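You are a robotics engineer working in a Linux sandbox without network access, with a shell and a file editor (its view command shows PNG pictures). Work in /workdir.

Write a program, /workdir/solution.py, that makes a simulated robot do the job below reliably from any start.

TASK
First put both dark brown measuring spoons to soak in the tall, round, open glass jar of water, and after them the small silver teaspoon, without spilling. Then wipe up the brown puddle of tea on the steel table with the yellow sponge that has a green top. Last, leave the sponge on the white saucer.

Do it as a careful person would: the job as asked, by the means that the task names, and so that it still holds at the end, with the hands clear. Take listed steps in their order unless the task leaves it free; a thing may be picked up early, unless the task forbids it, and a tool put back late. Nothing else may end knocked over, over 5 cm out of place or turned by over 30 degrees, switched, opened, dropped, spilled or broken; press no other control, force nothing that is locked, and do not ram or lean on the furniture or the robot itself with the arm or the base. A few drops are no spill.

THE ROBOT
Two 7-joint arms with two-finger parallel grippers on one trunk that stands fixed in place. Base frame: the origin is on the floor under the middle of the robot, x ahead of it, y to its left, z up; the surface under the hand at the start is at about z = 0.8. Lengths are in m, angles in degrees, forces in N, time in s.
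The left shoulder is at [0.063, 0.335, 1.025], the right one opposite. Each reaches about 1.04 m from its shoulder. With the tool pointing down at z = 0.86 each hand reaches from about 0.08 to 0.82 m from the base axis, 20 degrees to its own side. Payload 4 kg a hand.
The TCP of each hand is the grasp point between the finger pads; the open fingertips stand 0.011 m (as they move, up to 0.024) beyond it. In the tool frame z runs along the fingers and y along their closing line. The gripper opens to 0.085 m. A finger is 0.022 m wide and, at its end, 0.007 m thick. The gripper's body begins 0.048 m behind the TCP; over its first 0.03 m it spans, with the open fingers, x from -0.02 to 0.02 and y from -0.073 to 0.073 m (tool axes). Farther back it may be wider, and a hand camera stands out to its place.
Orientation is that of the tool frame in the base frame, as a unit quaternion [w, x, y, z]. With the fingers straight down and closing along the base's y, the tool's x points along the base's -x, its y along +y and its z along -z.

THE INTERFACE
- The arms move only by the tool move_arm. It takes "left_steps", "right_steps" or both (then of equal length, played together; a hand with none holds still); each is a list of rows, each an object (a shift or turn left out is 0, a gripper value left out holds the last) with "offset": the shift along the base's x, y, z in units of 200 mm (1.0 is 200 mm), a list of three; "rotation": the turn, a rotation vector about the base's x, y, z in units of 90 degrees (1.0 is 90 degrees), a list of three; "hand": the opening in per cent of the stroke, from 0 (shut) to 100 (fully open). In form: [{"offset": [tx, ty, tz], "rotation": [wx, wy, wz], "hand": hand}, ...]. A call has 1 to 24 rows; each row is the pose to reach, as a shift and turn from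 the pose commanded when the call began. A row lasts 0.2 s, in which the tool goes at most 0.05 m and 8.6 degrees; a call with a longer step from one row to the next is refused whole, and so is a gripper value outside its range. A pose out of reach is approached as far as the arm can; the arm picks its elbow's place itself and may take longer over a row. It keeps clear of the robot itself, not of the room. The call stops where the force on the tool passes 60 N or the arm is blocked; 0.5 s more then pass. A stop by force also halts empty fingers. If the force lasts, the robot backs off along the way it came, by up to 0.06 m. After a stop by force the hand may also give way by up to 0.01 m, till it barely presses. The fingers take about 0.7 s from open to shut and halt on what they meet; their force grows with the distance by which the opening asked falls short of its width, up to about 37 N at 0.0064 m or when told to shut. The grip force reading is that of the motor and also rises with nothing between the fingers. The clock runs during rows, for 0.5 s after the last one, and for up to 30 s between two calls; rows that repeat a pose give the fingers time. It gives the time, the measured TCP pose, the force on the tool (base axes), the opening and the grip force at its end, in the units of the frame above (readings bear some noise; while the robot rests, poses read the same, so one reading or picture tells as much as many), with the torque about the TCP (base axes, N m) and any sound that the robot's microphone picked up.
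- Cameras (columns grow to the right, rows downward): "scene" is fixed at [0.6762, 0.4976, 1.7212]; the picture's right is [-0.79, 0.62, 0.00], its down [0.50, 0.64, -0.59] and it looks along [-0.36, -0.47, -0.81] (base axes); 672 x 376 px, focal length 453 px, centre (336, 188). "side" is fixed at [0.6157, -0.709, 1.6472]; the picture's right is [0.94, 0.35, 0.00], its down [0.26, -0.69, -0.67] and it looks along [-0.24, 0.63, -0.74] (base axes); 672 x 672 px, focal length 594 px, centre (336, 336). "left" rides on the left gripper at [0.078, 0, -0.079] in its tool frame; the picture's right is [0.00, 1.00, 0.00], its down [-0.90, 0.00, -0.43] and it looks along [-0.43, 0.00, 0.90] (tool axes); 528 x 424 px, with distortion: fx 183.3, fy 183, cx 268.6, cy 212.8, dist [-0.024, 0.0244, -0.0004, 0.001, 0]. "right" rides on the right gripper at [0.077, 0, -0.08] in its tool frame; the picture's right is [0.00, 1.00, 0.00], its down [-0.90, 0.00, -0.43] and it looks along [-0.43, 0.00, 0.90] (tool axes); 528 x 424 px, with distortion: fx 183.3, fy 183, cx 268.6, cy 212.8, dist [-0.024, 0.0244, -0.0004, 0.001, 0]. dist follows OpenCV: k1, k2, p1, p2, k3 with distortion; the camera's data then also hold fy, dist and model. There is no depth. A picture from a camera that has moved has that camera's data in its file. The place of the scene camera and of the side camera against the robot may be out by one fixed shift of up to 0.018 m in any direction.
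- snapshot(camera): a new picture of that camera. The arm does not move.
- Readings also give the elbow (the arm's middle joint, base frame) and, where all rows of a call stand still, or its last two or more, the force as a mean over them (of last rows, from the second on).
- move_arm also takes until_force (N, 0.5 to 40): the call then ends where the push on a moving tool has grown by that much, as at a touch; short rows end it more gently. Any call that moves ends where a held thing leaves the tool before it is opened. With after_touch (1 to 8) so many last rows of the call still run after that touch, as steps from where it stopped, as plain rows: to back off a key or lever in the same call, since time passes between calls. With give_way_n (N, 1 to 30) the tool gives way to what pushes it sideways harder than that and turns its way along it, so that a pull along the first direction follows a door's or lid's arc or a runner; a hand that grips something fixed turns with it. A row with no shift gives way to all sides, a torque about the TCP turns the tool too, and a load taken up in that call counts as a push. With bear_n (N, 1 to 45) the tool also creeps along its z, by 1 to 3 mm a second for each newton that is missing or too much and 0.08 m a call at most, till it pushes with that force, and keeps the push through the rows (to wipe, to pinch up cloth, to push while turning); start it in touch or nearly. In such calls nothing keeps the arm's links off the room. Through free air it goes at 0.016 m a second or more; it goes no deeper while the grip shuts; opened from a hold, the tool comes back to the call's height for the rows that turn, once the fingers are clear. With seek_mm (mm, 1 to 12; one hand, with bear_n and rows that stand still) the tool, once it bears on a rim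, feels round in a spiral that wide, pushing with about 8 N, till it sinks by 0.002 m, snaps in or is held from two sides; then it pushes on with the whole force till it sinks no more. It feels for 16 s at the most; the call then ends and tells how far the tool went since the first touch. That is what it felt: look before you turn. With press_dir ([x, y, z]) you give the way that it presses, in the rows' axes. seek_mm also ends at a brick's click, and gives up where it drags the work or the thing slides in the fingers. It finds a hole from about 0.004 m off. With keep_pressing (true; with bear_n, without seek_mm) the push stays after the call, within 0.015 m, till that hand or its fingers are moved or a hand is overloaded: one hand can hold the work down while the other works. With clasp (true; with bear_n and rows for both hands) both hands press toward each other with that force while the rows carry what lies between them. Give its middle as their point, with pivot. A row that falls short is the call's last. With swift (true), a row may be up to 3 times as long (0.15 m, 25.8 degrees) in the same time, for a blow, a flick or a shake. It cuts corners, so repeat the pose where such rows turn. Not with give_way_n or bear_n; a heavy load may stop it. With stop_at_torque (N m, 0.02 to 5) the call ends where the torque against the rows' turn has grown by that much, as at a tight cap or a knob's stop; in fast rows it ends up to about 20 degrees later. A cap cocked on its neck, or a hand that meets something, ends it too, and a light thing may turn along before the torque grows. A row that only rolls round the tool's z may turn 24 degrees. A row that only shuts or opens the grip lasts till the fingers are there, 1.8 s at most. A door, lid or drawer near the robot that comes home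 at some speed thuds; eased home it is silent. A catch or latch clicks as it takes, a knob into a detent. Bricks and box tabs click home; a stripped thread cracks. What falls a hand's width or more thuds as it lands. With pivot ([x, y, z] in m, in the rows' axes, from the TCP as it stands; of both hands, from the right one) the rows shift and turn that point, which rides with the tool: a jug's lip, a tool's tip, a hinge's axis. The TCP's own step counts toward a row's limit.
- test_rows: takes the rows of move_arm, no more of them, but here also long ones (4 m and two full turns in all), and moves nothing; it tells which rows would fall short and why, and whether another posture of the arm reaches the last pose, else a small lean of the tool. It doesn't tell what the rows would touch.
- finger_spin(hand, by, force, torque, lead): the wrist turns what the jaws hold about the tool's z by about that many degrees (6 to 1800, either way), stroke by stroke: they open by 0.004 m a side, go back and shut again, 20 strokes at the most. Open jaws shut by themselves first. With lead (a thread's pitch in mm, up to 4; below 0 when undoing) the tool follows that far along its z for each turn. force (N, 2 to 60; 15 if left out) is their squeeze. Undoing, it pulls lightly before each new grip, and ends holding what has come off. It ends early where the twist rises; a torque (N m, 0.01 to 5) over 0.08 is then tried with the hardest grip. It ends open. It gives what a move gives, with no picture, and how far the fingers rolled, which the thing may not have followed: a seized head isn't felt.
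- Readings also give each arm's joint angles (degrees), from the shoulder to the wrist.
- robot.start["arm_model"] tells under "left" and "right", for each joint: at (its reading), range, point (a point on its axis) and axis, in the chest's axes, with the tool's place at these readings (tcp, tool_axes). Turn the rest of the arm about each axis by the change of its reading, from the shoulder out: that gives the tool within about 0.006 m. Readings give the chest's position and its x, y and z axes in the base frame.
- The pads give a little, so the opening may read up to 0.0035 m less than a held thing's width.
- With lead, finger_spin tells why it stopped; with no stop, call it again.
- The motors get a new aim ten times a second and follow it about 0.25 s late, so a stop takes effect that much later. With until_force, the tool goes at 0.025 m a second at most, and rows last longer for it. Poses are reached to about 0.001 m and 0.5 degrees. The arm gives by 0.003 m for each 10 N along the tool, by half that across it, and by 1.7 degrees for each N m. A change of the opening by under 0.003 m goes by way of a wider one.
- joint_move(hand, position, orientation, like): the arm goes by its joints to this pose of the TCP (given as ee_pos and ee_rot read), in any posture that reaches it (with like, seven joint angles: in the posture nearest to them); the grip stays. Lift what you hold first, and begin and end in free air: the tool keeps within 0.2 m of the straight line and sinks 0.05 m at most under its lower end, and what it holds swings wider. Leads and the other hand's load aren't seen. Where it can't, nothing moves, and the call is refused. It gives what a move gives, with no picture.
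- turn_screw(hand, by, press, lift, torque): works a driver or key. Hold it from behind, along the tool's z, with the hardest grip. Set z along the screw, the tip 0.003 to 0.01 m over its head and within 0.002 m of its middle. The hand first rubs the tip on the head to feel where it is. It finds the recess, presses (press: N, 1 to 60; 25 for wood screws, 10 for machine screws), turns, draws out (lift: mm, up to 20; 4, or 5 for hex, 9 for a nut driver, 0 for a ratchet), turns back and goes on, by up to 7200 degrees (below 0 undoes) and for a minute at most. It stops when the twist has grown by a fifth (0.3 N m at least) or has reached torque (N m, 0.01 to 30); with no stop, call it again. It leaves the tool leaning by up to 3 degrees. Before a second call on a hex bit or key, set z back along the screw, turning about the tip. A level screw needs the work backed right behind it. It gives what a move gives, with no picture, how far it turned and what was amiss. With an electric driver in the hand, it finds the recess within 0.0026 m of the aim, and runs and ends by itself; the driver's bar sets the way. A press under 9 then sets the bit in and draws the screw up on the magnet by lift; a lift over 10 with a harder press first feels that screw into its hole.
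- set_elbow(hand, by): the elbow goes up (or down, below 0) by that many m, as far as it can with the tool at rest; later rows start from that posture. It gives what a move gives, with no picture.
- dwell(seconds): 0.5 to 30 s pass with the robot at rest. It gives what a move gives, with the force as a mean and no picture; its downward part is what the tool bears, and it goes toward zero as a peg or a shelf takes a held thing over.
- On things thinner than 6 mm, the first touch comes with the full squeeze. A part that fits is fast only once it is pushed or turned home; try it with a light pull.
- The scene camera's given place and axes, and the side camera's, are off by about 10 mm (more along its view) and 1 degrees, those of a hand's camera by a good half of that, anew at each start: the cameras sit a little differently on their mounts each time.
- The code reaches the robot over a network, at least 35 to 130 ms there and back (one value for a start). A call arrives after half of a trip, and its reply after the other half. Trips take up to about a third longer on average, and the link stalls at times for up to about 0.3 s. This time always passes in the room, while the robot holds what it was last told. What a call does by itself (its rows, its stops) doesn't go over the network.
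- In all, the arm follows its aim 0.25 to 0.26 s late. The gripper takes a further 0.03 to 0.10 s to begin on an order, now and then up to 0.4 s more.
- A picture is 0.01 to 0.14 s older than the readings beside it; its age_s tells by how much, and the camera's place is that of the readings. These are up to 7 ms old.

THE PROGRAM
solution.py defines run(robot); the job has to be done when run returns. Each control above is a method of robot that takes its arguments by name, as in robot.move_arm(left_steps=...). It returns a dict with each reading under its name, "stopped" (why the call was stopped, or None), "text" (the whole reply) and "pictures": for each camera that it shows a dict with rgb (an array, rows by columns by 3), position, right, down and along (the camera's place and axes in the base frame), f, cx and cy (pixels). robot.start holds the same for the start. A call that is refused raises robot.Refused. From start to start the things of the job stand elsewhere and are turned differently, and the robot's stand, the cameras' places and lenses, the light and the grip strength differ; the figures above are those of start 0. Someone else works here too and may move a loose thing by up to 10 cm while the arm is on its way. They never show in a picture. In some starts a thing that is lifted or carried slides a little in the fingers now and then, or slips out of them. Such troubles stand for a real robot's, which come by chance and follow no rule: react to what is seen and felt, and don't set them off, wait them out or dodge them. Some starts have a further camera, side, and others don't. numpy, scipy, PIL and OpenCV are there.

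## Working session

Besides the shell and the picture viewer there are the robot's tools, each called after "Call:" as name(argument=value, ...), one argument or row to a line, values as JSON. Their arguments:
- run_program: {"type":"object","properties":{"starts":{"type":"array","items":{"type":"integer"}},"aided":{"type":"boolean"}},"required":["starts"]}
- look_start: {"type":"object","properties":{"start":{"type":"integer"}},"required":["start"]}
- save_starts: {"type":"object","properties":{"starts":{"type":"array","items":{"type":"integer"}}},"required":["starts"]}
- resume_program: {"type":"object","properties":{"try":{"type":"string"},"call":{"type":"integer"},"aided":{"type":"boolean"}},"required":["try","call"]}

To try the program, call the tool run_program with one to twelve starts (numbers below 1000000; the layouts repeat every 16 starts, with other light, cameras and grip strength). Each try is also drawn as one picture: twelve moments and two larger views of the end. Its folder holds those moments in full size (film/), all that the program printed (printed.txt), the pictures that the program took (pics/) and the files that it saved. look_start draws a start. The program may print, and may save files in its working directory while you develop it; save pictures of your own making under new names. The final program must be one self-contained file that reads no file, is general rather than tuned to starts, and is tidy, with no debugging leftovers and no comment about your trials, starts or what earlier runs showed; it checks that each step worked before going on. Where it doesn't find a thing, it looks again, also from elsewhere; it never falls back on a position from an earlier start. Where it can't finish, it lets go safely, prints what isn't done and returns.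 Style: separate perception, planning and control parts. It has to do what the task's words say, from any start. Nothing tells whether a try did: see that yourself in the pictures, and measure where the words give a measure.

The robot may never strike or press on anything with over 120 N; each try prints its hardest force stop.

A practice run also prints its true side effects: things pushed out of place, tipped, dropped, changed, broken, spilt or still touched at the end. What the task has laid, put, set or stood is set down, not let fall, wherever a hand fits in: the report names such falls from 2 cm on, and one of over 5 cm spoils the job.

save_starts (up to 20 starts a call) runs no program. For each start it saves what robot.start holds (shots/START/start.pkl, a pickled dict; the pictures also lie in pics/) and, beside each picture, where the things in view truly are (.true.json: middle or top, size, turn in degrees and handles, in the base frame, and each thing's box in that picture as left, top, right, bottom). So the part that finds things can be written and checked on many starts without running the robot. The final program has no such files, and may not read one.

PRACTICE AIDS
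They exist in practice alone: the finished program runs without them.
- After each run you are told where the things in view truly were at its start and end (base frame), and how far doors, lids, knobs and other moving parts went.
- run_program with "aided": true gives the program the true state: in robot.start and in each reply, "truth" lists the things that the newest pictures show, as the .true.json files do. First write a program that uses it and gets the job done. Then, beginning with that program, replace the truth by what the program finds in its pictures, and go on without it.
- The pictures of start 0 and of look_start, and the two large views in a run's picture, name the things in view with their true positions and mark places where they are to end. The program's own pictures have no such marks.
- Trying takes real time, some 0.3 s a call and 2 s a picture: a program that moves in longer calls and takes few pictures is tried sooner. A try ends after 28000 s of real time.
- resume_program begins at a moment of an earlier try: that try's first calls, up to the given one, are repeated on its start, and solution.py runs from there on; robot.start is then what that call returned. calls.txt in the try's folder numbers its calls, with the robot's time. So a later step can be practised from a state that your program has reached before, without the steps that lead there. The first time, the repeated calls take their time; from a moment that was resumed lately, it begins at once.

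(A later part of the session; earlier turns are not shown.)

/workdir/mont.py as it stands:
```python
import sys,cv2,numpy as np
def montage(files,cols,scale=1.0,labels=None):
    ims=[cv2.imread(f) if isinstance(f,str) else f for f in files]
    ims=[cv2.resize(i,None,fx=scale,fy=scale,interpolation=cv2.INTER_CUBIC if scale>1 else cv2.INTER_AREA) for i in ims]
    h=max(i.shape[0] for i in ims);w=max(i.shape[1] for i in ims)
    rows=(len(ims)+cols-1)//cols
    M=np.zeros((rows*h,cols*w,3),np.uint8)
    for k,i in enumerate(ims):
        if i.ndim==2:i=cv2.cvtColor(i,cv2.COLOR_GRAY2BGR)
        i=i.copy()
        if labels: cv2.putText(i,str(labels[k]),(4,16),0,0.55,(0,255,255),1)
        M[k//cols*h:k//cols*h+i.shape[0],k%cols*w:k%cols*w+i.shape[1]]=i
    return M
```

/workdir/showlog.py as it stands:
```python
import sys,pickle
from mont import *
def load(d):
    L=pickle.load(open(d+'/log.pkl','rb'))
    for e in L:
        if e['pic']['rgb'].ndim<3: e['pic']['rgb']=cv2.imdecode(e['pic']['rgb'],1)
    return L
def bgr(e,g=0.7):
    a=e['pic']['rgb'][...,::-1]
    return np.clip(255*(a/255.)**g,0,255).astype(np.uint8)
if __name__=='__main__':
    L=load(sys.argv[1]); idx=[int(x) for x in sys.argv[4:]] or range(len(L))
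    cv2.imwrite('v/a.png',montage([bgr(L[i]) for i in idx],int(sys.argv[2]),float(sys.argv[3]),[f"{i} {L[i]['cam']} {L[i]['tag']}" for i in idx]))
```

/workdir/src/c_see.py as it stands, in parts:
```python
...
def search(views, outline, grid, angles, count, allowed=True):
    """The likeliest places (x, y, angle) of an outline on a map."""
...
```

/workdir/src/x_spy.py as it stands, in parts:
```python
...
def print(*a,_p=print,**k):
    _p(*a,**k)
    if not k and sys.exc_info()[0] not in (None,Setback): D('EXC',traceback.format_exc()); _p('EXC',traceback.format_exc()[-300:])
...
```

```bash
cd /workdir && cat t27.py | head -30; for d in runs/01[3-9]_* runs/02[0-6]_*; do n=$(grep -c "what it held slipped out" $d/dbg.txt 2>/dev/null); p=$(grep -c " pinch  \| pick_spoon .* l  6 " $d/dbg.txt 2>/dev/null); echo -n "${d#runs/}:$n/$p "; done; python - <<'EOF'
import subprocess,pickle
from showlog import *
L=load('runs/026_start58')
idx=[i for i,e in enumerate(L) if e['tag']=='look_at_spoon']
print(idx[:16]); print([t for t in L[idx[12]]['truth'] if 'meas' in t['name']])
cv2.imwrite('v/a.png',montage([bgr(L[i]) for i in idx[10:14]],2,1.3,[str(i) for i in idx[10:14]]))
EOF
```

```text
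"""slips: where the hand was, where the spoon came to lie"""
import sys,glob,re,ast,numpy as np
np.set_printoptions(precision=3,suppress=True,linewidth=200)
n=0
for d in sorted(sum((glob.glob(a) for a in sys.argv[1:]),[])):
    try: L=open(d+'/dbg.txt').read().split('\n')
    except OSError: continue
    n+=1; kind=None
    for i,l in enumerate(L):
        if 'spoon_grasp' in l: kind=[m for m in L[:i] if 'find_spoons' in m][-1].split('[')[1]; x0=None
        if re.search(r' pinch +l  [3-9] ',l): tl=float(l.split()[0]); p0=re.search(r'p(\[.*?\])',l).group(1)
        if 'SETBACK' in l and 'slipped' in l:
            m=[m for m in L[:i] if re.match(r' +\d+\.\d ',m)][-2:]
            if float(m[0].split(' w')[1].split()[0])<0.016 and 'meas' in kind: m=m[:1]
            m=m[-1]; p=np.array(ast.literal_eval(re.search(r'p(\[.*?\])',m).group(1)))
            T=next((T for T in (ast.literal_eval(k[10:]) for k in L[i:] if k.startswith('    truth')) if any(t[0]==kind[:5] and t[1][2]<0.83 for t in T)),[])
            c=min((t for t in T if t[0]==kind[:5] and t[1][2]<0.83),key=lambda t:np.hypot(*(np.array(t[1])-p)[:2])+(t[2]==0),default=None)
            print(f"{d[5:]:12} {kind[:5]} {m.split()[1]:10} +{float(m.split()[0])-tl:4.1f}s hand {p} ->",c and f"{c[1]} tilt {c[3]} moved {(np.array(c[1])-p)[:2]}")
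print(n,'runs')
013_start0:0/9 013_start1:0/9 013_start2:0/9 013_start3:0/9 013_start5:0/9 013_start6:0/9 013_start8:0/9 013_start9:0/9 014_start10:1/12 014_start12:0/9 014_start13:0/10 014_start14:0/9 014_start15:0/9 014_start16:0/9 014_start17:0/9 014_start18:0/10 014_start19:0/9 014_start20:0/9 014_start21:0/9 014_start23:0/9 015_start31:1/3 015_start32:0/9 015_start33:0/9 015_start35:0/9 015_start36:0/9 015_start37:0/9 015_start38:1/12 015_start39:0/9 015_start40:3/33 015_start41:0/10 015_start42:0/9 015_start43:0/10 016_start7:0/0 017_start39:3/0 018_start31:2/15 018_start32:0/9 018_start33:0/9 018_start36:0/9 018_start40:2/16 018_start43:0/9 018_start48:0/9 018_start53:0/10 019_start31:0/0 019_start38:0/0 019_start40:0/0 019_start44:0/0 020_start31:0/9 020_start38:0/9 020_start40:0/9 020_start44:0/9 021_start45:0/21 021_start46:0/21 021_start47:0/25 021_start50:1/24 021_start51:1/15 021_start52:0/6 022_start52:0/21 023_start51:0/3 024_start54:1/28 024_start55:0/36 024_start56:1/21 024_start57:0/21 024_start58:0/3 024_start59:0/19 024_start60:0/3 024_start65:0/16 025_start0:0/0 026_start55:2/8 026_start58:2/10 026_start60:0/4 026_start61:0/4 026_start62:3/12 026_start65:2/8 [11, 12, 21, 22, 24, 25, 36, 37, 48, 49, 60, 61, 72, 73, 74, 75]
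[{'name': 'measuring spoon', 'centre': [0.582, 0.07, 0.886], 'size': [0.19, 0.039, 0.022], 'yaw': 103.0, 'tilt': 61, 'foot_top_z': [0.797, 0.974]}, {'name': 'measuring spoon', 'centre': [0.299, 0.17, 0.81], 'size': [0.19, 0.039, 0.022], 'yaw': 19.0, 'tilt': 179, 'foot_top_z': [0.798, 0.822]}]
```

View /workdir/v/a.png

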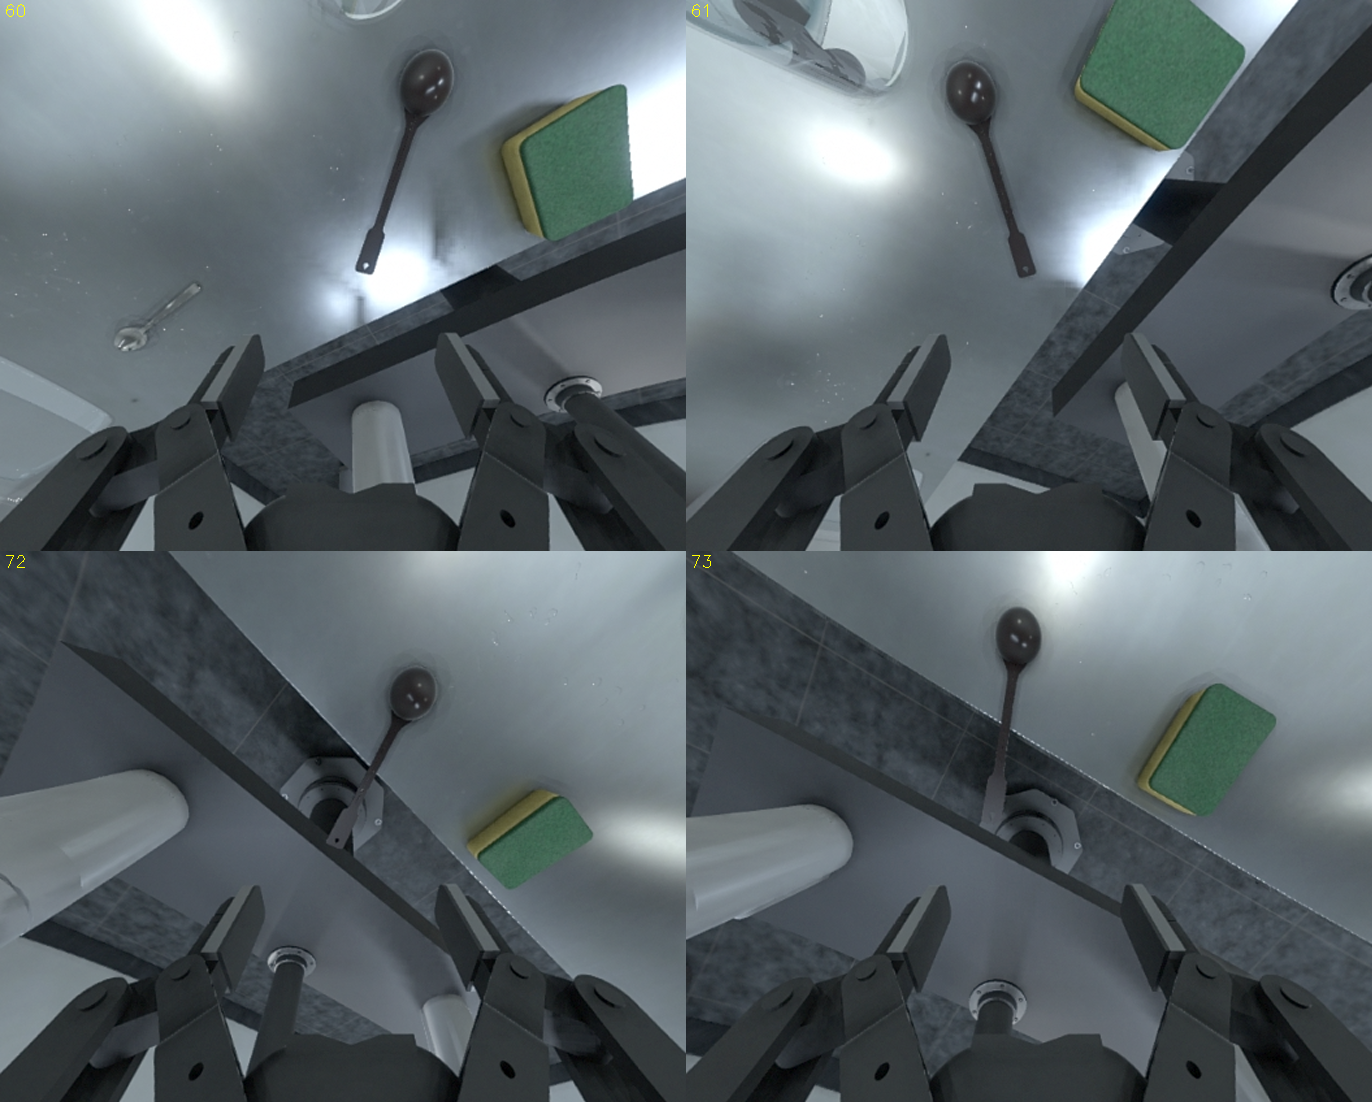

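```bash
cd /workdir && python t27.py 'runs/01[3-8]_*' 'runs/02[0-6]_*' | cut -c1-170; for s in 58 62 65 55; do echo == $s; grep -n "TESTDROP\|SETBACK the fingers\|slipped\|spoon_grasp\|plan_drag\|find_spoons\|find_hold\|shut_fingers   l  1" runs/026_start$s/dbg.txt | cut -c1-170 | head -$([ $s = 58 ] && echo 0 || echo 60); done
```

```text
014_start10  teasp pinch      + 0.0s hand [0.437 0.418 0.874] -> [0.435, 0.423, 0.807] tilt 13 moved [-0.002  0.005]
015_start31  measu dip_spoon  + 3.4s hand [0.426 0.155 1.012] -> [0.411, 0.182, 0.803] tilt 6 moved [-0.015  0.027]
015_start38  teasp dip_spoon  + 5.4s hand [0.406 0.345 1.08 ] -> [0.397, 0.351, 0.807] tilt 13 moved [-0.009  0.006]
015_start40  measu dip_spoon  + 8.4s hand [0.546 0.234 1.131] -> [0.663, 0.195, 0.803] tilt 6 moved [ 0.117 -0.039]
015_start40  teasp dip_spoon  + 3.5s hand [0.445 0.328 1.009] -> [0.336, 0.286, 0.807] tilt 13 moved [-0.109 -0.042]
015_start40  teasp clear_hands +33.4s hand [0.395 0.296 1.046] -> [0.376, 0.267, 0.807] tilt 13 moved [-0.019 -0.029]
018_start31  measu dip_spoon  + 5.6s hand [0.467 0.088 1.146] -> [0.318, -0.028, 0.811] tilt 180 moved [-0.149 -0.116]
018_start31  teasp dip_spoon  + 5.4s hand [0.488 0.267 1.08 ] -> [0.552, 0.278, 0.807] tilt 18 moved [0.064 0.011]
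018_start40  measu pinch      + 0.0s hand [0.352 0.199 0.874] -> [0.414, 0.202, 0.803] tilt 6 moved [0.062 0.003]
018_start40  measu dip_spoon  + 8.6s hand [0.558 0.245 1.131] -> [0.515, 0.316, 0.803] tilt 6 moved [-0.043  0.071]
021_start50  teasp pinch      + 0.0s hand [0.417 0.469 0.875] -> [0.413, 0.464, 0.807] tilt 18 moved [-0.004 -0.005]
021_start51  measu dip_spoon  + 3.5s hand [0.416 0.165 1.003] -> [0.419, 0.134, 0.811] tilt 180 moved [ 0.003 -0.031]
024_start54  measu dip_spoon  + 8.9s hand [0.545 0.098 1.07 ] -> [0.465, 0.002, 0.803] tilt 6 moved [-0.08  -0.096]
024_start56  measu pinch      + 0.0s hand [0.349 0.128 0.875] -> [0.417, 0.128, 0.803] tilt 6 moved [0.068 0.   ]
026_start55  measu dip_spoon  + 7.7s hand [0.496 0.105 1.13 ] -> [0.467, 0.162, 0.803] tilt 6 moved [-0.029  0.057]
026_start55  teasp pinch      + 0.0s hand [0.692 0.197 0.875] -> [0.688, 0.206, 0.807] tilt 0 moved [-0.004  0.009]
026_start58  measu pinch      + 0.0s hand [0.349 0.129 0.873] -> [0.418, 0.133, 0.803] tilt 6 moved [0.069 0.004]
026_start58  measu pinch      + 0.0s hand [0.383 0.174 0.875] -> [0.429, 0.13, 0.811] tilt 180 moved [ 0.046 -0.044]
026_start62  measu pinch      + 0.0s hand [0.551 0.034 0.874] -> [0.526, 0.094, 0.803] tilt 6 moved [-0.025  0.06 ]
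026_start62  measu pinch      + 0.0s hand [0.613 0.144 0.874] -> [0.632, 0.206, 0.811] tilt 180 moved [0.019 0.062]
026_start62  measu dip_spoon  + 3.8s hand [0.621 0.138 1.046] -> [0.615, 0.122, 0.811] tilt 180 moved [-0.006 -0.016]
026_start65  measu pinch      + 0.0s hand [ 0.374 -0.02   0.876] -> [0.428, 0.036, 0.803] tilt 6 moved [0.054 0.056]
026_start65  measu dip_spoon  + 3.7s hand [0.381 0.088 0.999] -> [0.35, 0.106, 0.811] tilt 180 moved [-0.031  0.018]
69 runs
== 58
== 62
32:    find_spoons [measuring spoon[0.4225 0.1994 0.4098]] (2.9s)
33:    spoon_grasp Grasp(pose=array([ 0.3515, 0.1989, 0.8226, 180.4098, 0. , 0. ]), opening=np.float64(0.035695652173913045)) (0.0s)
41:    75.7 shut_fingers   l  1   p[0.352, 0.1991, 0.8242] q[32, 24, 11, 128, -9, 29, -14] F[0.2, 0.7, 0.7] w0.0199 g41.2  
45:TESTDROP measuring spoon 0.48 [  0.5246   0.1441   1.0793 241.024    0.0581   0.0987]
88:    find_spoons [measuring spoon[  0.4104   0.1202 357.4688]] (3.5s)
89:    spoon_grasp Grasp(pose=array([ 0.3395, 0.1234, 0.8226, 177.4688, 0. , 0. ]), opening=np.float64(0.035695652173913045)) (0.0s)
97:   165.6 shut_fingers   l  1   p[0.3389, 0.123, 0.8243] q[47, 26, 14, 123, -12, 32, -21] F[1.3, -0.3, 2.0] w0.02 g42.6  
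102:TESTDROP measuring spoon 0.61 [  0.6259   0.0912   1.0791 269.1896  -0.0011   0.1621]
148:    find_spoons [measuring spoon down[ 0.6098  0.0863 74.7487], measuring spoon[  0.5245   0.0999 111.5233]] (2.3s)
149:    spoon_grasp Grasp(pose=array([ 0.5506, 0.0338, 0.8226, 291.5233, 0. , 0. ]), opening=np.float64(0.035695652173913045)) (0.0s)
157:   272.9 shut_fingers   l  1   p[0.5515, 0.0345, 0.8239] q[43, 49, 24, 76, -21, 59, -128] F[0.6, 1.0, 1.7] w0.0199 g41.5  
159:SETBACK the left arm did not arrive: what it held slipped out
200:    find_spoons [measuring spoon down[ 0.6099  0.0861 74.4902], measuring spoon[  0.5274   0.0945 112.2524]] (1.9s)
201:    spoon_grasp None (0.2s)
202:    spoon_grasp Grasp(pose=array([ 0.6135, 0.1457, 0.8226, 254.4902, 0. , 0. ]), opening=np.float64(0.035695652173913045)) (0.0s)
203:    plan_drag [Grasp(pose=array([ 0.6226, 0.1319, 0.8243, 74.4902, -45. , 0. ]), opening=np.float64(0.0257)), [0.0226 0.128 ]] (0.6s)
209:   360.3 shut_fingers   l  1   p[0.6219, 0.1324, 0.8259] q[-18, 67, -40, 65, -8, 65, 106] F[0.6, 0.6, -0.4] w0.0087 g41.5  
222:    find_spoons [measuring spoon down[ 0.6317  0.2133 74.7514]] (2.4s)
223:    spoon_grasp Grasp(pose=array([ 0.613 , 0.1448, 0.8226, 254.7514, 0. , 0. ]), opening=np.float64(0.035695652173913045)) (0.0s)
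232:   392.1 shut_fingers   l  1   p[0.6131, 0.1445, 0.824] q[32, 51, 27, 74, -24, 61, -77] F[1.1, 0.1, 2.1] w0.0201 g41.7  
234:SETBACK the left arm did not arrive: what it held slipped out
278:    find_spoons [measuring spoon[  0.5261   0.0934 111.6615]] (2.4s)
279:    spoon_grasp Grasp(pose=array([ 0.5523, 0.0274, 0.8226, 291.6615, 0. , 0. ]), opening=np.float64(0.035695652173913045)) (0.0s)
287:   480.2 shut_fingers   l  1   p[0.5519, 0.0267, 0.8243] q[44, 49, 23, 75, -20, 59, -129] F[-0.2, -1.4, 1.7] w0.0203 g42.0  
299:    find_hold hold bowl[0.142  0.0004 0.0118] end[-0.0287 -0.0001  0.0192] ang 92.5 (1.6s)
308:    find_hold hold bowl[0.142  0.0005 0.0111] end[-0.0287 -0.0001  0.0195] ang 92.8 (0.9s)
334:    find_spoons [measuring spoon down[ 0.6318  0.2061 75.8808]] (2.3s)
335:    spoon_grasp Grasp(pose=array([ 0.6145, 0.1373, 0.8215, 279.8808, 0. , 0. ]), opening=np.float64(0.04549068325070084)) (0.1s)
343:   548.0 shut_fingers   l  1   p[0.6144, 0.1365, 0.8243] q[35, 52, 32, 73, -28, 62, -100] F[-3.2, -0.8, 5.2] w0.0202 g42.0  
347:SETBACK the left arm did not arrive: what it held slipped out
388:    find_spoons [measuring spoon down[ 0.6153  0.1217 98.3959]] (1.7s)
389:    spoon_grasp Grasp(pose=array([ 0.6206, 0.056 , 0.8226, 318.3959, 20. , 0. ]), opening=np.float64(0.054155844059813205)) (0.1s)
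397:   640.5 shut_fingers   l  1   p[0.6222, 0.0551, 0.829] q[41, 46, 31, 89, -50, 39, -124] F[-0.4, 1.0, 7.7] w0.0002 g32.0  
399:SETBACK the fingers missed the measuring spoon
442:    find_spoons [measuring spoon down[  0.6044   0.1188 105.7719]] (2.1s)
443:    spoon_grasp Grasp(pose=array([ 0.6189, 0.0561, 0.824 , 309.7719, 20. , 0. ]), opening=np.float64(0.04549068325070084)) (0.2s)
452:   741.9 shut_fingers   l  1   p[0.6203, 0.0571, 0.8291] q[26, 44, 8, 88, -28, 34, -129] F[0.3, 1.2, 3.7] w0.0002 g31.9  
454:SETBACK the fingers missed the measuring spoon
494:    find_spoons [measuring spoon down[  0.5926   0.1129 106.9391]] (1.7s)
495:    spoon_grasp Grasp(pose=array([ 0.6128, 0.0413, 0.8231, 262.9391, -10. , 0. ]), opening=np.float64(0.04549068325070084)) (0.1s)
503:   829.1 shut_fingers   l  1   p[0.6137, 0.0405, 0.8282] q[39, 58, 19, 56, -7, 72, -109] F[-0.5, -0.2, 5.8] w0.0 g31.9  
505:SETBACK the fingers missed the measuring spoon
547:    find_spoons [measuring spoon down[ 0.5975  0.114  96.2297]] (1.8s)
548:    spoon_grasp Grasp(pose=array([ 0.6052, 0.0434, 0.8221, 288.2297, 0. , 0. ]), opening=np.float64(0.04037189653065353)) (0.0s)
557:   916.6 shut_fingers   l  1   p[0.6049, 0.0436, 0.8243] q[35, 54, 16, 64, -14, 64, -128] F[-0.4, -0.7, 0.9] w0.0201 g42.1  
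568:    find_hold hold bowl[ 0.1432 -0.001   0.0377] end[-0.0256  0.0002  0.0176] ang 83.2 (1.4s)
576:    find_hold hold bowl[ 0.1435 -0.0009  0.0352] end[-0.0257  0.0002  0.0185] ang 84.4 (1.5s)
602:    find_spoons [teaspoon[ 0.4032  0.5359 -2.3637]] (1.8s)
603:    spoon_grasp Grasp(pose=array([ 0.3892, 0.5365, 0.8235, 177.6363, 0. , 0. ]), opening=np.float64(0.023933333333333334)) (0.0s)
611:   983.7 shut_fingers   l  1   p[0.3896, 0.5367, 0.8252] q[-19, 30, 18, 116, -16, 37, 50] F[0.3, -0.1, -0.6] w0.0073 g41.4  
616:TESTDROP teaspoon 0.72 [  0.5785   0.2537   1.0835 320.2326  13.8731   0.4987]
659:    find_spoons [] (1.1s)
668:    find_spoons [] (1.1s)
708:    find_spoons [teaspoon[  0.7156   0.189  164.4157]] (1.9s)
709:    spoon_grasp Grasp(pose=array([ 0.726 , 0.1878, 0.8244, 320.4157, 10. , 0. ]), opening=np.float64(0.03372836441012113)) (0.2s)
718:  1144.9 shut_fingers   l  1   p[0.726, 0.1886, 0.8256] q[17, 56, 17, 59, -23, 59, -138] F[0.7, 0.4, 2.2] w0.0028 g36.5  
728:    find_hold hold bowl[ 0.0595 -0.0073  0.0093] end[-0.0562  0.0037  0.0291] ang 99.7 (2.6s)
736:    find_hold hold bowl[ 0.0601 -0.0074  0.0093] end[-0.0555  0.0037  0.0294] ang 99.8 (1.5s)
755:    find_spoons [] (1.2s)
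785:TESTDROP sponge 0.13 [   0.6322   -0.0745    0.8998 -194.932    -0.0298    0.2271]
== 65
34:    find_spoons [measuring spoon[ 0.3722  0.1987 -0.0528], measuring spoon[ 0.369   0.1279 -0.68  ]] (3.1s)
35:    spoon_grasp Grasp(pose=array([ 0.3012, 0.1988, 0.8226, 179.9472, 0. , 0. ]), opening=np.float64(0.035695652173913045)) (0.0s)
43:    81.4 shut_fingers   l  1   p[0.3015, 0.1982, 0.8244] q[24, 20, -6, 135, 6, 25, -35] F[1.0, -0.8, -0.2] w0.02 g38.9  
47:TESTDROP measuring spoon 0.5 [  0.4401   0.0515   1.1402 201.3934  16.3446  -0.1643]
88:    find_spoons [measuring spoon[ 0.3696  0.1283 -0.2167]] (2.6s)
89:    spoon_grasp Grasp(pose=array([ 0.2986, 0.1285, 0.8226, 179.7833, 0. , 0. ]), opening=np.float64(0.035695652173913045)) (0.0s)
97:   168.3 shut_fingers   l  1   p[0.2981, 0.1289, 0.8241] q[53, 23, 17, 130, -15, 28, -24] F[0.2, 0.3, -0.5] w0.0202 g38.3  
101:TESTDROP measuring spoon 0.41 [  0.4218   0.0434   1.1299 181.1495   0.9212   0.4491]
144:    find_spoons [measuring spoon[ 0.4334  0.0304 41.2499]] (2.6s)
145:    spoon_grasp Grasp(pose=array([ 0.3742, -0.0215, 0.825 , 221.2499, -20. , 0. ]), opening=np.float64(0.035695652173913045)) (0.1s)
154:   265.8 shut_fingers   l  1   p[0.3742, -0.0206, 0.8265] q[62, 40, 2, 98, 24, 49, -118] F[-0.6, 0.5, 0.5] w0.0202 g39.2  
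156:SETBACK the left arm did not arrive: what it held slipped out
197:    find_spoons [measuring spoon[  0.4341   0.0782 345.7029]] (2.3s)
198:    spoon_grasp Grasp(pose=array([ 0.3653, 0.0958, 0.8226, 165.7029, 0. , 0. ]), opening=np.float64(0.035695652173913045)) (0.0s)
199:    spoon_grasp Grasp(pose=array([ 0.2807, 0.1266, 0.8226, 165.7029, 0. , 0. ]), opening=np.float64(0.035695652173913045)) (0.0s)
200:    plan_drag [Grasp(pose=array([ 0.3566, 0.098 , 0.8225, 165.7029, 0. , 0. ]), opening=np.float64(0.036184782608695655)), [-0.0846 0.0308]] (3.3s)
205:   347.5 shut_fingers   l  1   p[0.3576, 0.0973, 0.8244] q[38, 29, 0, 117, 0, 34, -24] F[0.3, 0.2, 0.6] w0.0206 g38.4  
216:    find_spoons [measuring spoon down[  0.3482   0.1085 345.7301]] (2.4s)
217:    spoon_grasp Grasp(pose=array([ 0.2794, 0.126 , 0.8226, 165.7301, 0. , 0. ]), opening=np.float64(0.035695652173913045)) (0.0s)
226:   370.9 shut_fingers   l  1   p[0.2786, 0.1253, 0.8241] q[43, 22, 0, 131, 0, 27, -28] F[-0.1, -0.1, 0.5] w0.0199 g38.7  
230:SETBACK the left arm did not arrive: what it held slipped out
271:    find_spoons [measuring spoon[ 0.4273  0.0344 41.5815], measuring spoon down[  0.3497   0.1065 355.9261]] (2.1s)
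272:    spoon_grasp Grasp(pose=array([ 0.3685, -0.0178, 0.825 , 221.5815, -20. , 0. ]), opening=np.float64(0.035695652173913045)) (0.1s)
280:   453.6 shut_fingers   l  1   p[0.3683, -0.0179, 0.8265] q[63, 39, 3, 98, 23, 49, -119] F[0.2, 0.2, -0.2] w0.0207 g39.0  
292:    find_hold hold bowl[ 0.1426 -0.0009  0.0573] end[-0.0232  0.0002  0.016 ] ang 76.0 (1.1s)
317:    find_spoons [measuring spoon down[  0.3506   0.1062 356.2081]] (1.7s)
318:    spoon_grasp Grasp(pose=array([ 0.2797, 0.1109, 0.8226, 176.2081, 0. , 0. ]), opening=np.float64(0.035695652173913045)) (0.0s)
326:   510.5 shut_fingers   l  1   p[0.2795, 0.1109, 0.8243] q[41, 23, -5, 129, 4, 28, -44] F[-0.1, 0.4, 0.0] w0.0197 g38.8  
337:    find_hold hold bowl[0.1447 0.0007 0.0231] end[-0.0252 -0.0002  0.0198] ang 88.9 (1.1s)
345:    find_hold hold bowl[0.1449 0.0007 0.0228] end[-0.025  -0.0003  0.0195] ang 88.9 (1.0s)
371:    find_spoons [teaspoon[  0.391    0.3925 128.3462]] (1.6s)
372:    spoon_grasp Grasp(pose=array([ 0.3997, 0.3815, 0.8235, 308.3462, 0. , 0. ]), opening=np.float64(0.023933333333333334)) (0.0s)
381:   573.0 shut_fingers   l  1   p[0.3996, 0.3813, 0.8253] q[8, 26, 22, 124, -18, 33, -101] F[-0.9, -0.4, 1.2] w0.0071 g38.6  
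385:TESTDROP teaspoon 0.6 [  0.4877   0.1175   1.0678 300.4717  44.9226   0.0928]
428:    find_spoons [teaspoon[  0.5204   0.0682 135.282 ]] (1.4s)
429:    spoon_grasp None (0.3s)
430:    spoon_grasp Grasp(pose=array([ 0.4308, 0.1419, 0.8233, 303.282 , 0. , 0. ]), opening=np.float64(0.02860957769007382)) (0.0s)
431:    plan_drag [Grasp(pose=array([ 0.4836, 0.107 , 0.831 , 300. , 15. , 0. ]), opening=0.0), [-0.0996 0.0836]] (3.0s)
438:   671.1 shut_fingers   l  1   p[0.4846, 0.107, 0.8317] q[25, 32, 5, 111, -27, 28, -118] F[0.6, 0.7, -0.7] w0.0 g30.8  
450:    find_spoons [teaspoon[  0.4255   0.1473 132.2499]] (1.3s)
451:    spoon_grasp Grasp(pose=array([ 0.4349, 0.1369, 0.8233, 300.2499, 0. , 0. ]), opening=np.float64(0.02860957769007382)) (0.1s)
460:   697.9 shut_fingers   l  1   p[0.4345, 0.1357, 0.8249] q[33, 32, 8, 109, -7, 38, -141] F[-0.3, 0.3, 0.8] w0.003 g33.4  
470:    find_hold hold bowl[ 0.063  -0.0071  0.0126] end[-0.0542  0.0049  0.0153] ang 91.3 (3.0s)
478:    find_hold hold bowl[ 0.0625 -0.0066  0.0116] end[-0.0546  0.006   0.0154] ang 91.8 (1.6s)
498:    find_spoons [] (1.2s)
521:TESTDROP sponge 0.71 [   0.483    -0.1684    0.9064 -138.4175    2.1054    0.0584]
576:TESTDROP sponge 0.9 [   0.5146   -0.1602    0.9874 -120.8237   11.8324    0.1468]
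== 55
34:    find_spoons [measuring spoon[0.4723 0.149  0.4085], measuring spoon[ 0.4689  0.0783 -0.8168]] (3.0s)
35:    spoon_grasp Grasp(pose=array([ 0.4013, 0.1485, 0.8226, 180.4085, 0. , 0. ]), opening=np.float64(0.035695652173913045)) (0.0s)
44:    83.3 shut_fingers   l  1   p[0.4014, 0.1481, 0.8242] q[19, 30, -12, 115, 11, 36, -38] F[-0.3, 0.0, 2.9] w0.0197 g27.1  
48:TESTDROP measuring spoon 0.49 [  0.6206   0.1766   1.0803 245.663    0.1305  -0.2206]
91:    find_spoons [measuring spoon[ 0.4672  0.0785 -1.1365], measuring spoon[ 0.619   0.1736 84.9227]] (1.7s)
92:    spoon_grasp Grasp(pose=array([ 0.6127, 0.1029, 0.8226, 264.9227, 0. , 0. ]), opening=np.float64(0.035695652173913045)) (0.0s)
101:   174.4 shut_fingers   l  1   p[0.6135, 0.1033, 0.8241] q[39, 54, 35, 70, -31, 65, -87] F[-0.2, -0.9, 2.7] w0.0205 g26.8  
105:TESTDROP measuring spoon 0.27 [  0.6703   0.1321   1.0305 265.0566   0.3168   0.1759]
151:    find_spoons [measuring spoon[ 0.6555  0.174  68.4356]] (3.7s)
152:    spoon_grasp Grasp(pose=array([ 0.6294, 0.108 , 0.8226, 248.4356, 0. , 0. ]), opening=np.float64(0.035695652173913045)) (0.0s)
160:   279.7 shut_fingers   l  1   p[0.6295, 0.1078, 0.8242] q[28, 53, 16, 66, -14, 63, -81] F[-0.8, -0.2, 0.1] w0.02 g27.1  
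172:    find_hold hold bowl[ 0.1411 -0.0005  0.0123] end[-0.0297  0.0002  0.0196] ang 92.4 (1.1s)
180:    find_hold hold bowl[ 0.1408 -0.0003  0.0106] end[-0.0298  0.0001  0.0206] ang 93.4 (0.9s)
206:    find_spoons [measuring spoon[0.4691 0.0783 0.1529]] (1.6s)
207:    spoon_grasp Grasp(pose=array([ 0.3981, 0.0781, 0.8226, 180.1529, 0. , 0. ]), opening=np.float64(0.035695652173913045)) (0.0s)
215:   349.2 shut_fingers   l  1   p[0.3987, 0.079, 0.8242] q[41, 32, 7, 109, -6, 39, -30] F[0.3, 0.6, 2.7] w0.0199 g27.0  
220:SETBACK the left arm did not arrive: what it held slipped out
259:    find_spoons [measuring spoon[ 0.4661  0.1613 15.384 ]] (1.0s)
260:    spoon_grasp Grasp(pose=array([ 0.3976, 0.1425, 0.8226, 195.384 , 0. , 0. ]), opening=np.float64(0.035695652173913045)) (0.0s)
269:   436.0 shut_fingers   l  1   p[0.3988, 0.1425, 0.8242] q[45, 30, 23, 116, -19, 37, -25] F[-0.8, 1.6, 3.6] w0.0199 g26.5  
282:    find_hold hold bowl[0.1387 0.0001 0.0138] end[-0.0321 -0.      0.0191] ang 91.8 (1.0s)
290:    find_hold hold bowl[0.1386 0.0001 0.0131] end[-0.0322 -0.      0.0198] ang 92.3 (1.1s)
319:    find_spoons [teaspoon[  0.4568   0.313  132.5897]] (1.6s)
320:    spoon_grasp Grasp(pose=array([ 0.4663, 0.3026, 0.8235, 312.5897, 0. , 0. ]), opening=np.float64(0.023933333333333334)) (0.0s)
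328:   516.9 shut_fingers   l  1   p[0.4671, 0.3027, 0.8242] q[21, 32, 24, 112, -20, 39, -118] F[-0.4, 0.3, 0.3] w0.0073 g26.3  
332:TESTDROP teaspoon 0.69 [  0.6677   0.2597   1.0968 326.7064  86.4237   0.368 ]
375:    find_spoons [teaspoon[ 0.7268  0.1747 87.9465]] (1.4s)
376:    spoon_grasp None (0.4s)
377:    spoon_grasp Grasp(pose=array([ 0.6771, 0.1994, 0.826 , 267.9465, 0. , 8. ]), opening=np.float64(0.023933333333333334)) (0.1s)
378:    plan_drag [Grasp(pose=array([ 0.7181, 0.2162, 0.8313, 30. , 30. , 0. ]), opening=0.0), [-0.046 0.0386]] (2.6s)
385:   617.7 shut_fingers   l  1   p[0.7184, 0.2159, 0.8313] q[27, 49, 12, 81, 25, 33, 111] F[0.0, -0.6, -0.3] w0.0 g21.6  
397:    find_spoons [teaspoon[ 0.6922  0.2085 95.5991]] (1.4s)
398:    spoon_grasp Grasp(pose=array([ 0.6908, 0.1972, 0.8234, 315.5991, 10. , 0. ]), opening=np.float64(0.042393525219233494)) (0.3s)
407:   649.4 shut_fingers   l  1   p[0.691, 0.1975, 0.826] q[29, 57, 44, 70, -48, 63, -117] F[0.1, -0.4, 3.1] w0.0028 g21.8  
409:SETBACK the left arm did not arrive: what it held slipped out
448:    find_spoons [teaspoon[  0.6871   0.2045 118.4771]] (1.7s)
449:    spoon_grasp Grasp(pose=array([ 0.6912, 0.1953, 0.8248, 310.4771, 10. , 0. ]), opening=np.float64(0.02860957769007382)) (0.2s)
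458:   733.4 shut_fingers   l  1   p[0.691, 0.1941, 0.8269] q[24, 54, 32, 69, -38, 60, -117] F[-0.5, -0.5, 2.0] w0.0031 g21.6  
469:    find_hold hold bowl[0.0605 0.0073 0.0081] end[-0.0549 -0.0058  0.0282] ang 99.9 (3.0s)
479:    find_hold hold bowl[0.0612 0.0076 0.0104] end[-0.0547 -0.0062  0.0271] ang 98.2 (1.1s)
498:    find_spoons [] (1.8s)
```

```bash
cd /workdir && cat > t35.py <<'EOF'
"""sponge in the fingers: offset in the tool frame over the pictures of one hold"""
import sys,glob,pickle,numpy as np
from scipy.spatial.transform import Rotation as R
np.set_printoptions(precision=0,suppress=True,linewidth=250)
for d in sorted(sum((glob.glob(a) for a in sys.argv[1:]),[])):
    try: L=pickle.load(open(d+'/log.pkl','rb'))
    except OSError: continue
    slips=open(d+'/dbg.txt').read().count('what it held slipped out'); out=[]
    for e in L:
        r=e['read']
        if e['cam']=='right' and e['truth'] and 0.03<r['right_opening']<0.06:
            t=[t for t in e['truth'] if t['name']=='sponge']
            if t:
                q=r['right_ee_rot']; o=R.from_quat([*q[1:],q[0]]).inv().apply(np.array(t[0]['centre'])-r['right_ee_pos'])*1000
                out.append(f'{o[0]:.0f},{o[2]:.0f}')
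    print(d[5:],'SLIP' if slips else '    ',' '.join(out[:14]))
EOF
python t35.py 'runs/01[458]_*' 'runs/02[0-6]_*'
```

```text
014_start10 SLIP 0,19 -0,19 -0,19 -0,18 0,18 1,18
014_start12      1,18 1,18 0,18 1,18 1,18 1,19
014_start13      0,18 1,18 -0,18 1,18 1,18 1,18
014_start14      0,18 -1,18 -1,16 -1,15 -1,15 -1,15 -1,15 -1,15
014_start15      2,17 2,16 3,16 2,16 3,17 2,16
014_start16      1,18 1,18 0,17 1,18 1,17 1,18
014_start17      1,16 2,16 0,15 1,15 1,15 1,15
014_start18      2,18 1,18 1,19 2,18 2,18 1,18
014_start19      -1,18 0,18 -0,18 -0,18 -0,18 0,18
014_start20      1,16 1,16 1,16 2,16 1,16 1,17
014_start21      1,18 1,19 1,18 1,19 1,19 1,19
014_start23      -0,19 -1,19 -2,18 -1,19 -1,18 -1,18
015_start31 SLIP 
015_start32      -0,17 -1,18 -1,17 0,17 0,17 -0,17
015_start33      0,18 0,18 0,17 1,18 -1,18 -1,17 -1,17 -1,18 1,18 1,18 1,19 1,18 -1,18 -0,18
015_start35      -2,15 -2,15 -2,15 -2,14 -2,15 -2,15
015_start36      -1,18 -1,18 -1,18 -0,18 -0,18 -1,17 -0,18 -1,18 -1,18
015_start37      -0,19 -0,18 -0,18 -0,18 -0,19 -0,19
015_start38 SLIP -0,20 -1,19 -0,18 -0,18 -1,19 0,18
015_start39      -1,19 1,19 -0,19 0,19 -1,19 -0,19
015_start40 SLIP -0,17 -1,17 -1,16 -1,17 -1,17 -1,17
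015_start41      1,18 1,18 0,17 1,17 1,18 1,17
015_start42      -1,19 -0,18 -1,19 -0,18 -0,18 -1,18
015_start43      2,17 2,17 2,17 1,17 -1,18 -1,18 -0,18 -0,19 -0,17 -0,17 -1,17 -0,17 -0,17 -1,17
018_start31 SLIP 1,18 2,18 1,18 1,18 1,18 2,18
018_start32      -1,19 -1,19 -1,19 -0,20 -0,18 0,20
018_start33      2,18 2,19 2,19 1,18 2,19 2,19
018_start36      1,17 1,18 2,17 2,17 2,17 2,17
018_start40 SLIP 0,17 1,17 0,18 1,17 -0,17 0,16
018_start43      -1,20 -0,20 -0,20 -1,20 -0,20 -0,21
018_start48      1,17 1,16 1,17 1,17 0,17 1,17
018_start53      1,17 0,17 0,16 1,17 1,17 0,17
020_start31      1,19 -0,18 1,18 1,19 1,18 -0,19
020_start38      0,18 1,18 1,17 -0,18 -0,17 0,18
020_start40      -0,18 -0,18 -1,17 -0,18 0,18 -0,18
020_start44      0,16 1,16 1,16 1,16 1,17 1,16
021_start45      -0,18 0,18 1,18 -0,17 0,18 -1,18
021_start46      0,18 0,19 0,18 0,18 -0,18 -1,18
021_start47      0,17 0,17 -0,17 -0,17 0,17 0,17
021_start50 SLIP 0,19 0,18 0,18 0,19 0,19 -0,18
021_start51 SLIP 1,19 1,19 0,18 0,18 1,19 1,19
021_start52      4,31 1,26 1,27 2,27 1,27 1,27 2,27
022_start52      -1,19 -1,20 -2,20 -1,19 -2,19 -2,20
023_start51      -0,18 -0,17 -0,17 0,17 -0,17 -1,17
024_start54 SLIP -2,18 -1,18 1,19 1,18 1,19 1,18 1,18 1,18 1,19
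024_start55      0,21 0,21 -1,20 -1,19 -2,19 -1,18 -1,18 -1,18 -2,19 -1,18
024_start56 SLIP -0,18 0,19 1,18 0,19 0,19 -0,19
024_start57      -1,17 -2,18 0,18 0,17 1,16 2,17 2,16 1,16 1,17 1,16
024_start58      -0,18 -0,17 1,18 -1,17 -1,16 -1,17 -2,16 -1,17 -2,17
024_start59      1,19 0,20 1,18 -0,17 -0,17 -0,17 0,16 0,17
024_start60      1,19 1,19 1,18 1,18
024_start65      -0,17 -0,17 1,18 1,18 1,17 0,18 1,18 1,18
025_start0      
026_start55 SLIP 1,17 1,18 1,18 2,17 2,17 2,17
026_start58 SLIP 0,17 1,19 -0,19 1,19 0,19 0,20 0,20 1,19
026_start60      0,19 -0,17 -0,17 -0,19 0,19 1,20 1,19 0,18 -0,18 -0,17 0,17 0,19 0,18
026_start61      0,20 2,18 2,18 1,18 3,18 2,18 -2,20 -1,21 -2,20
026_start62 SLIP -0,18 -0,18 -0,19 -0,19 -1,19 -0,19 0,21 1,21 2,21
026_start65 SLIP -2,19 0,18 0,18 1,17 0,17 0,17 0,17 1,17 0,17
```

```bash
cd /workdir && cat > t36.py <<'EOF'
"""spoon in the fingers: slide along the handle (mm) and angle, for each hold"""
import sys,glob,re,numpy as np
for d in sorted(sum((glob.glob(a) for a in sys.argv[1:]),[])):
    try: L=open(d+'/dbg.txt').read().split('\n')
    except OSError: continue
    out=''
    for l in L:
        if re.search(r' pinch +l  [5-9] ',l): out+=' |'
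        if 'slipped out' in l and 'SETBACK' in l: out+=' SLIP'
        if 'TESTDROP' in l and 'sponge' not in l: out+=' drop'
        m=re.search(r'find_hold hold bowl\[(.*?)\] end\[(.*?)\] ang (\S+)',l)
        if m:
            b,e=(np.array(m.group(i).split(),float) for i in (1,2)); u=(b-e)/np.linalg.norm(b-e); g=(np.array([0,0,0.021])-e)@u
            out+=f' {1000*g:.0f}@{float(m.group(3)):.0f}'
    print(d[5:],out)
EOF
python t36.py 'runs/01[3458]_*' 'runs/02[0-6]_*'
```

```text
013_start0  | 26@94 26@94 | 30@93 30@94 | 59@91 60@90
013_start1  | 31@94 31@94 | 28@94 28@94 | 56@92
013_start2  | 25@95 | 24@94 24@94 | 58@90 58@90
013_start3  | 26@94 26@94 | 26@92 25@93 | 56@92
013_start5  | 24@96 | 29@95 29@95 32@97 32@96 | 58@92
013_start6  | 29@93 29@93 | 25@76 25@77 | 59@87 59@87
013_start8  | 26@94 25@94 | 24@95 | 58@92
013_start9  | 26@94 26@94 | 25@94 25@94 | 57@92
014_start10  | 29@92 29@92 | 29@89 29@90 | SLIP | 57@91 56@91
014_start12  | 28@93 27@93 | 28@91 28@91 | 60@90 60@88
014_start13  | 27@91 26@93 27@92 27@92 | 27@93 26@93 | 55@90
014_start14  | 34@91 34@91 | 32@92 32@92 | 58@92
014_start15  | 25@96 | 24@94 24@95 | 56@94
014_start16  | 25@96 | 24@96 | 57@92
014_start17  | 26@94 26@95 | 26@94 26@94 | 54@93
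014_start18  | 24@94 24@94 | 26@94 26@94 | 58@88 59@88
014_start19  | 26@94 26@94 | 25@93 25@93 | 56@91
014_start20  | 25@94 25@94 | 25@95 25@95 | 57@92
014_start21  | 27@94 27@93 | 34@90 34@91 | 59@89 60@87
014_start23  | 26@92 25@92 | 27@91 26@91 | 57@92
015_start31  | SLIP
015_start32  | 24@95 | 24@95 | 57@92
015_start33  | 33@92 33@92 | 41@88 41@88 | 57@89 57@90
015_start35  | 26@94 26@94 | 26@93 26@93 | 57@90 57@90
015_start36  | 25@94 24@94 | 24@94 24@94 | 58@91 58@92
015_start37  | 26@93 26@93 | 27@92 27@94 | 61@74 58@86 58@88
015_start38  | 23@96 | 25@97 | SLIP | 59@77 55@84 56@92 56@92
015_start39  | 27@94 27@94 | 25@93 25@94 | 55@93
015_start40  | 25@94 25@94 | SLIP | 23@94 23@94 | SLIP | | 60@74 SLIP |
015_start41  | 35@86 35@86 | 26@92 26@92 | 57@92
015_start42  | 30@92 29@92 | 24@94 24@94 | 59@92 59@91
015_start43  | 25@94 25@94 | 26@92 26@92 | 57@90 57@89
018_start31  | 37@91 37@90 | SLIP | 25@89 25@89 | SLIP | 57@92 57@92
018_start32  | 24@95 23@95 | 26@94 25@94 | 56@94
018_start33  | 26@94 26@94 | 25@93 25@93 | 55@93
018_start36  | 25@94 25@94 | 25@93 25@93 | 57@93
018_start40  | SLIP | 34@92 34@92 | SLIP | 29@93 28@93 | 58@93
018_start43  | 26@94 26@94 | 25@94 25@94 | 56@93
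018_start48  | 26@93 26@94 | 26@92 26@92 | 56@93
018_start53  | 36@90 36@90 | 25@94 25@94 | 53@94 52@94
020_start31  | 25@95 | 37@88 37@88 | 54@90 53@88
020_start38  | 26@96 | 24@97 24@97 | 56@91 57@91
020_start40  | 29@93 29@93 | 31@92 30@92 | 59@93 59@93
020_start44  | 25@94 24@94 | 25@95 | 57@93
021_start45  | drop | 25@93 25@93 | 26@92 26@93 | drop | drop | drop | 57@92
021_start46  | drop | 27@86 26@88 26@87 | 26@91 26@91 | drop | drop | drop | 55@91 54@90
021_start47  | drop | 25@94 25@94 | 26@93 25@94 | drop | drop | drop | 56@97 56@98
021_start50  | drop | 29@87 29@87 | 28@93 28@93 | SLIP | drop | drop | drop | 57@93 57@93
021_start51  | SLIP | 25@89 25@89 | 29@93 29@93 | drop | drop
021_start52  | drop | 25@94 25@94
022_start52  | 25@88 25@88 | | | 25@97 24@97 | 56@94
023_start51  | 55@86 55@86
024_start54  | drop | 25@96 | | drop | SLIP | 29@94 29@94 | drop | | 60@87 60@87
024_start55  | drop | drop | 27@93 27@93 27@93 | | 30@105 30@106 | drop | 56@96 56@96 | 57@91 57@91 51@87 51@88
024_start56  | drop | 25@96 | SLIP | drop | 27@94 27@94 | drop | 54@86 54@86
024_start57  | drop | drop | 20@82 20@83 20@84 | 24@93 24@93 | drop | | 53@83 52@82
024_start58  | drop
024_start59  | 30@91 30@91 | drop | drop | | 24@88 24@88 | 59@91 59@91
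024_start60  | drop
024_start65  | drop | drop | 24@96 | 24@89 | drop
025_start0 
026_start55  | drop | drop | 30@92 30@93 | SLIP | 32@92 32@92 | drop | SLIP | 56@100 55@98
026_start58  | 29@95 29@95 | SLIP | drop | SLIP | drop
026_start60  | drop | drop | 22@98 22@98 | drop
026_start61  | 26@96 | 24@95 | drop | 60@109 60@110
026_start62  | drop | drop | SLIP | SLIP | 29@92 29@93 | SLIP | 26@83 26@84 | drop | 57@100 56@100
026_start65  | drop | drop | SLIP | SLIP | 24@76 | 25@89 25@89 | drop | 54@91 55@92
```

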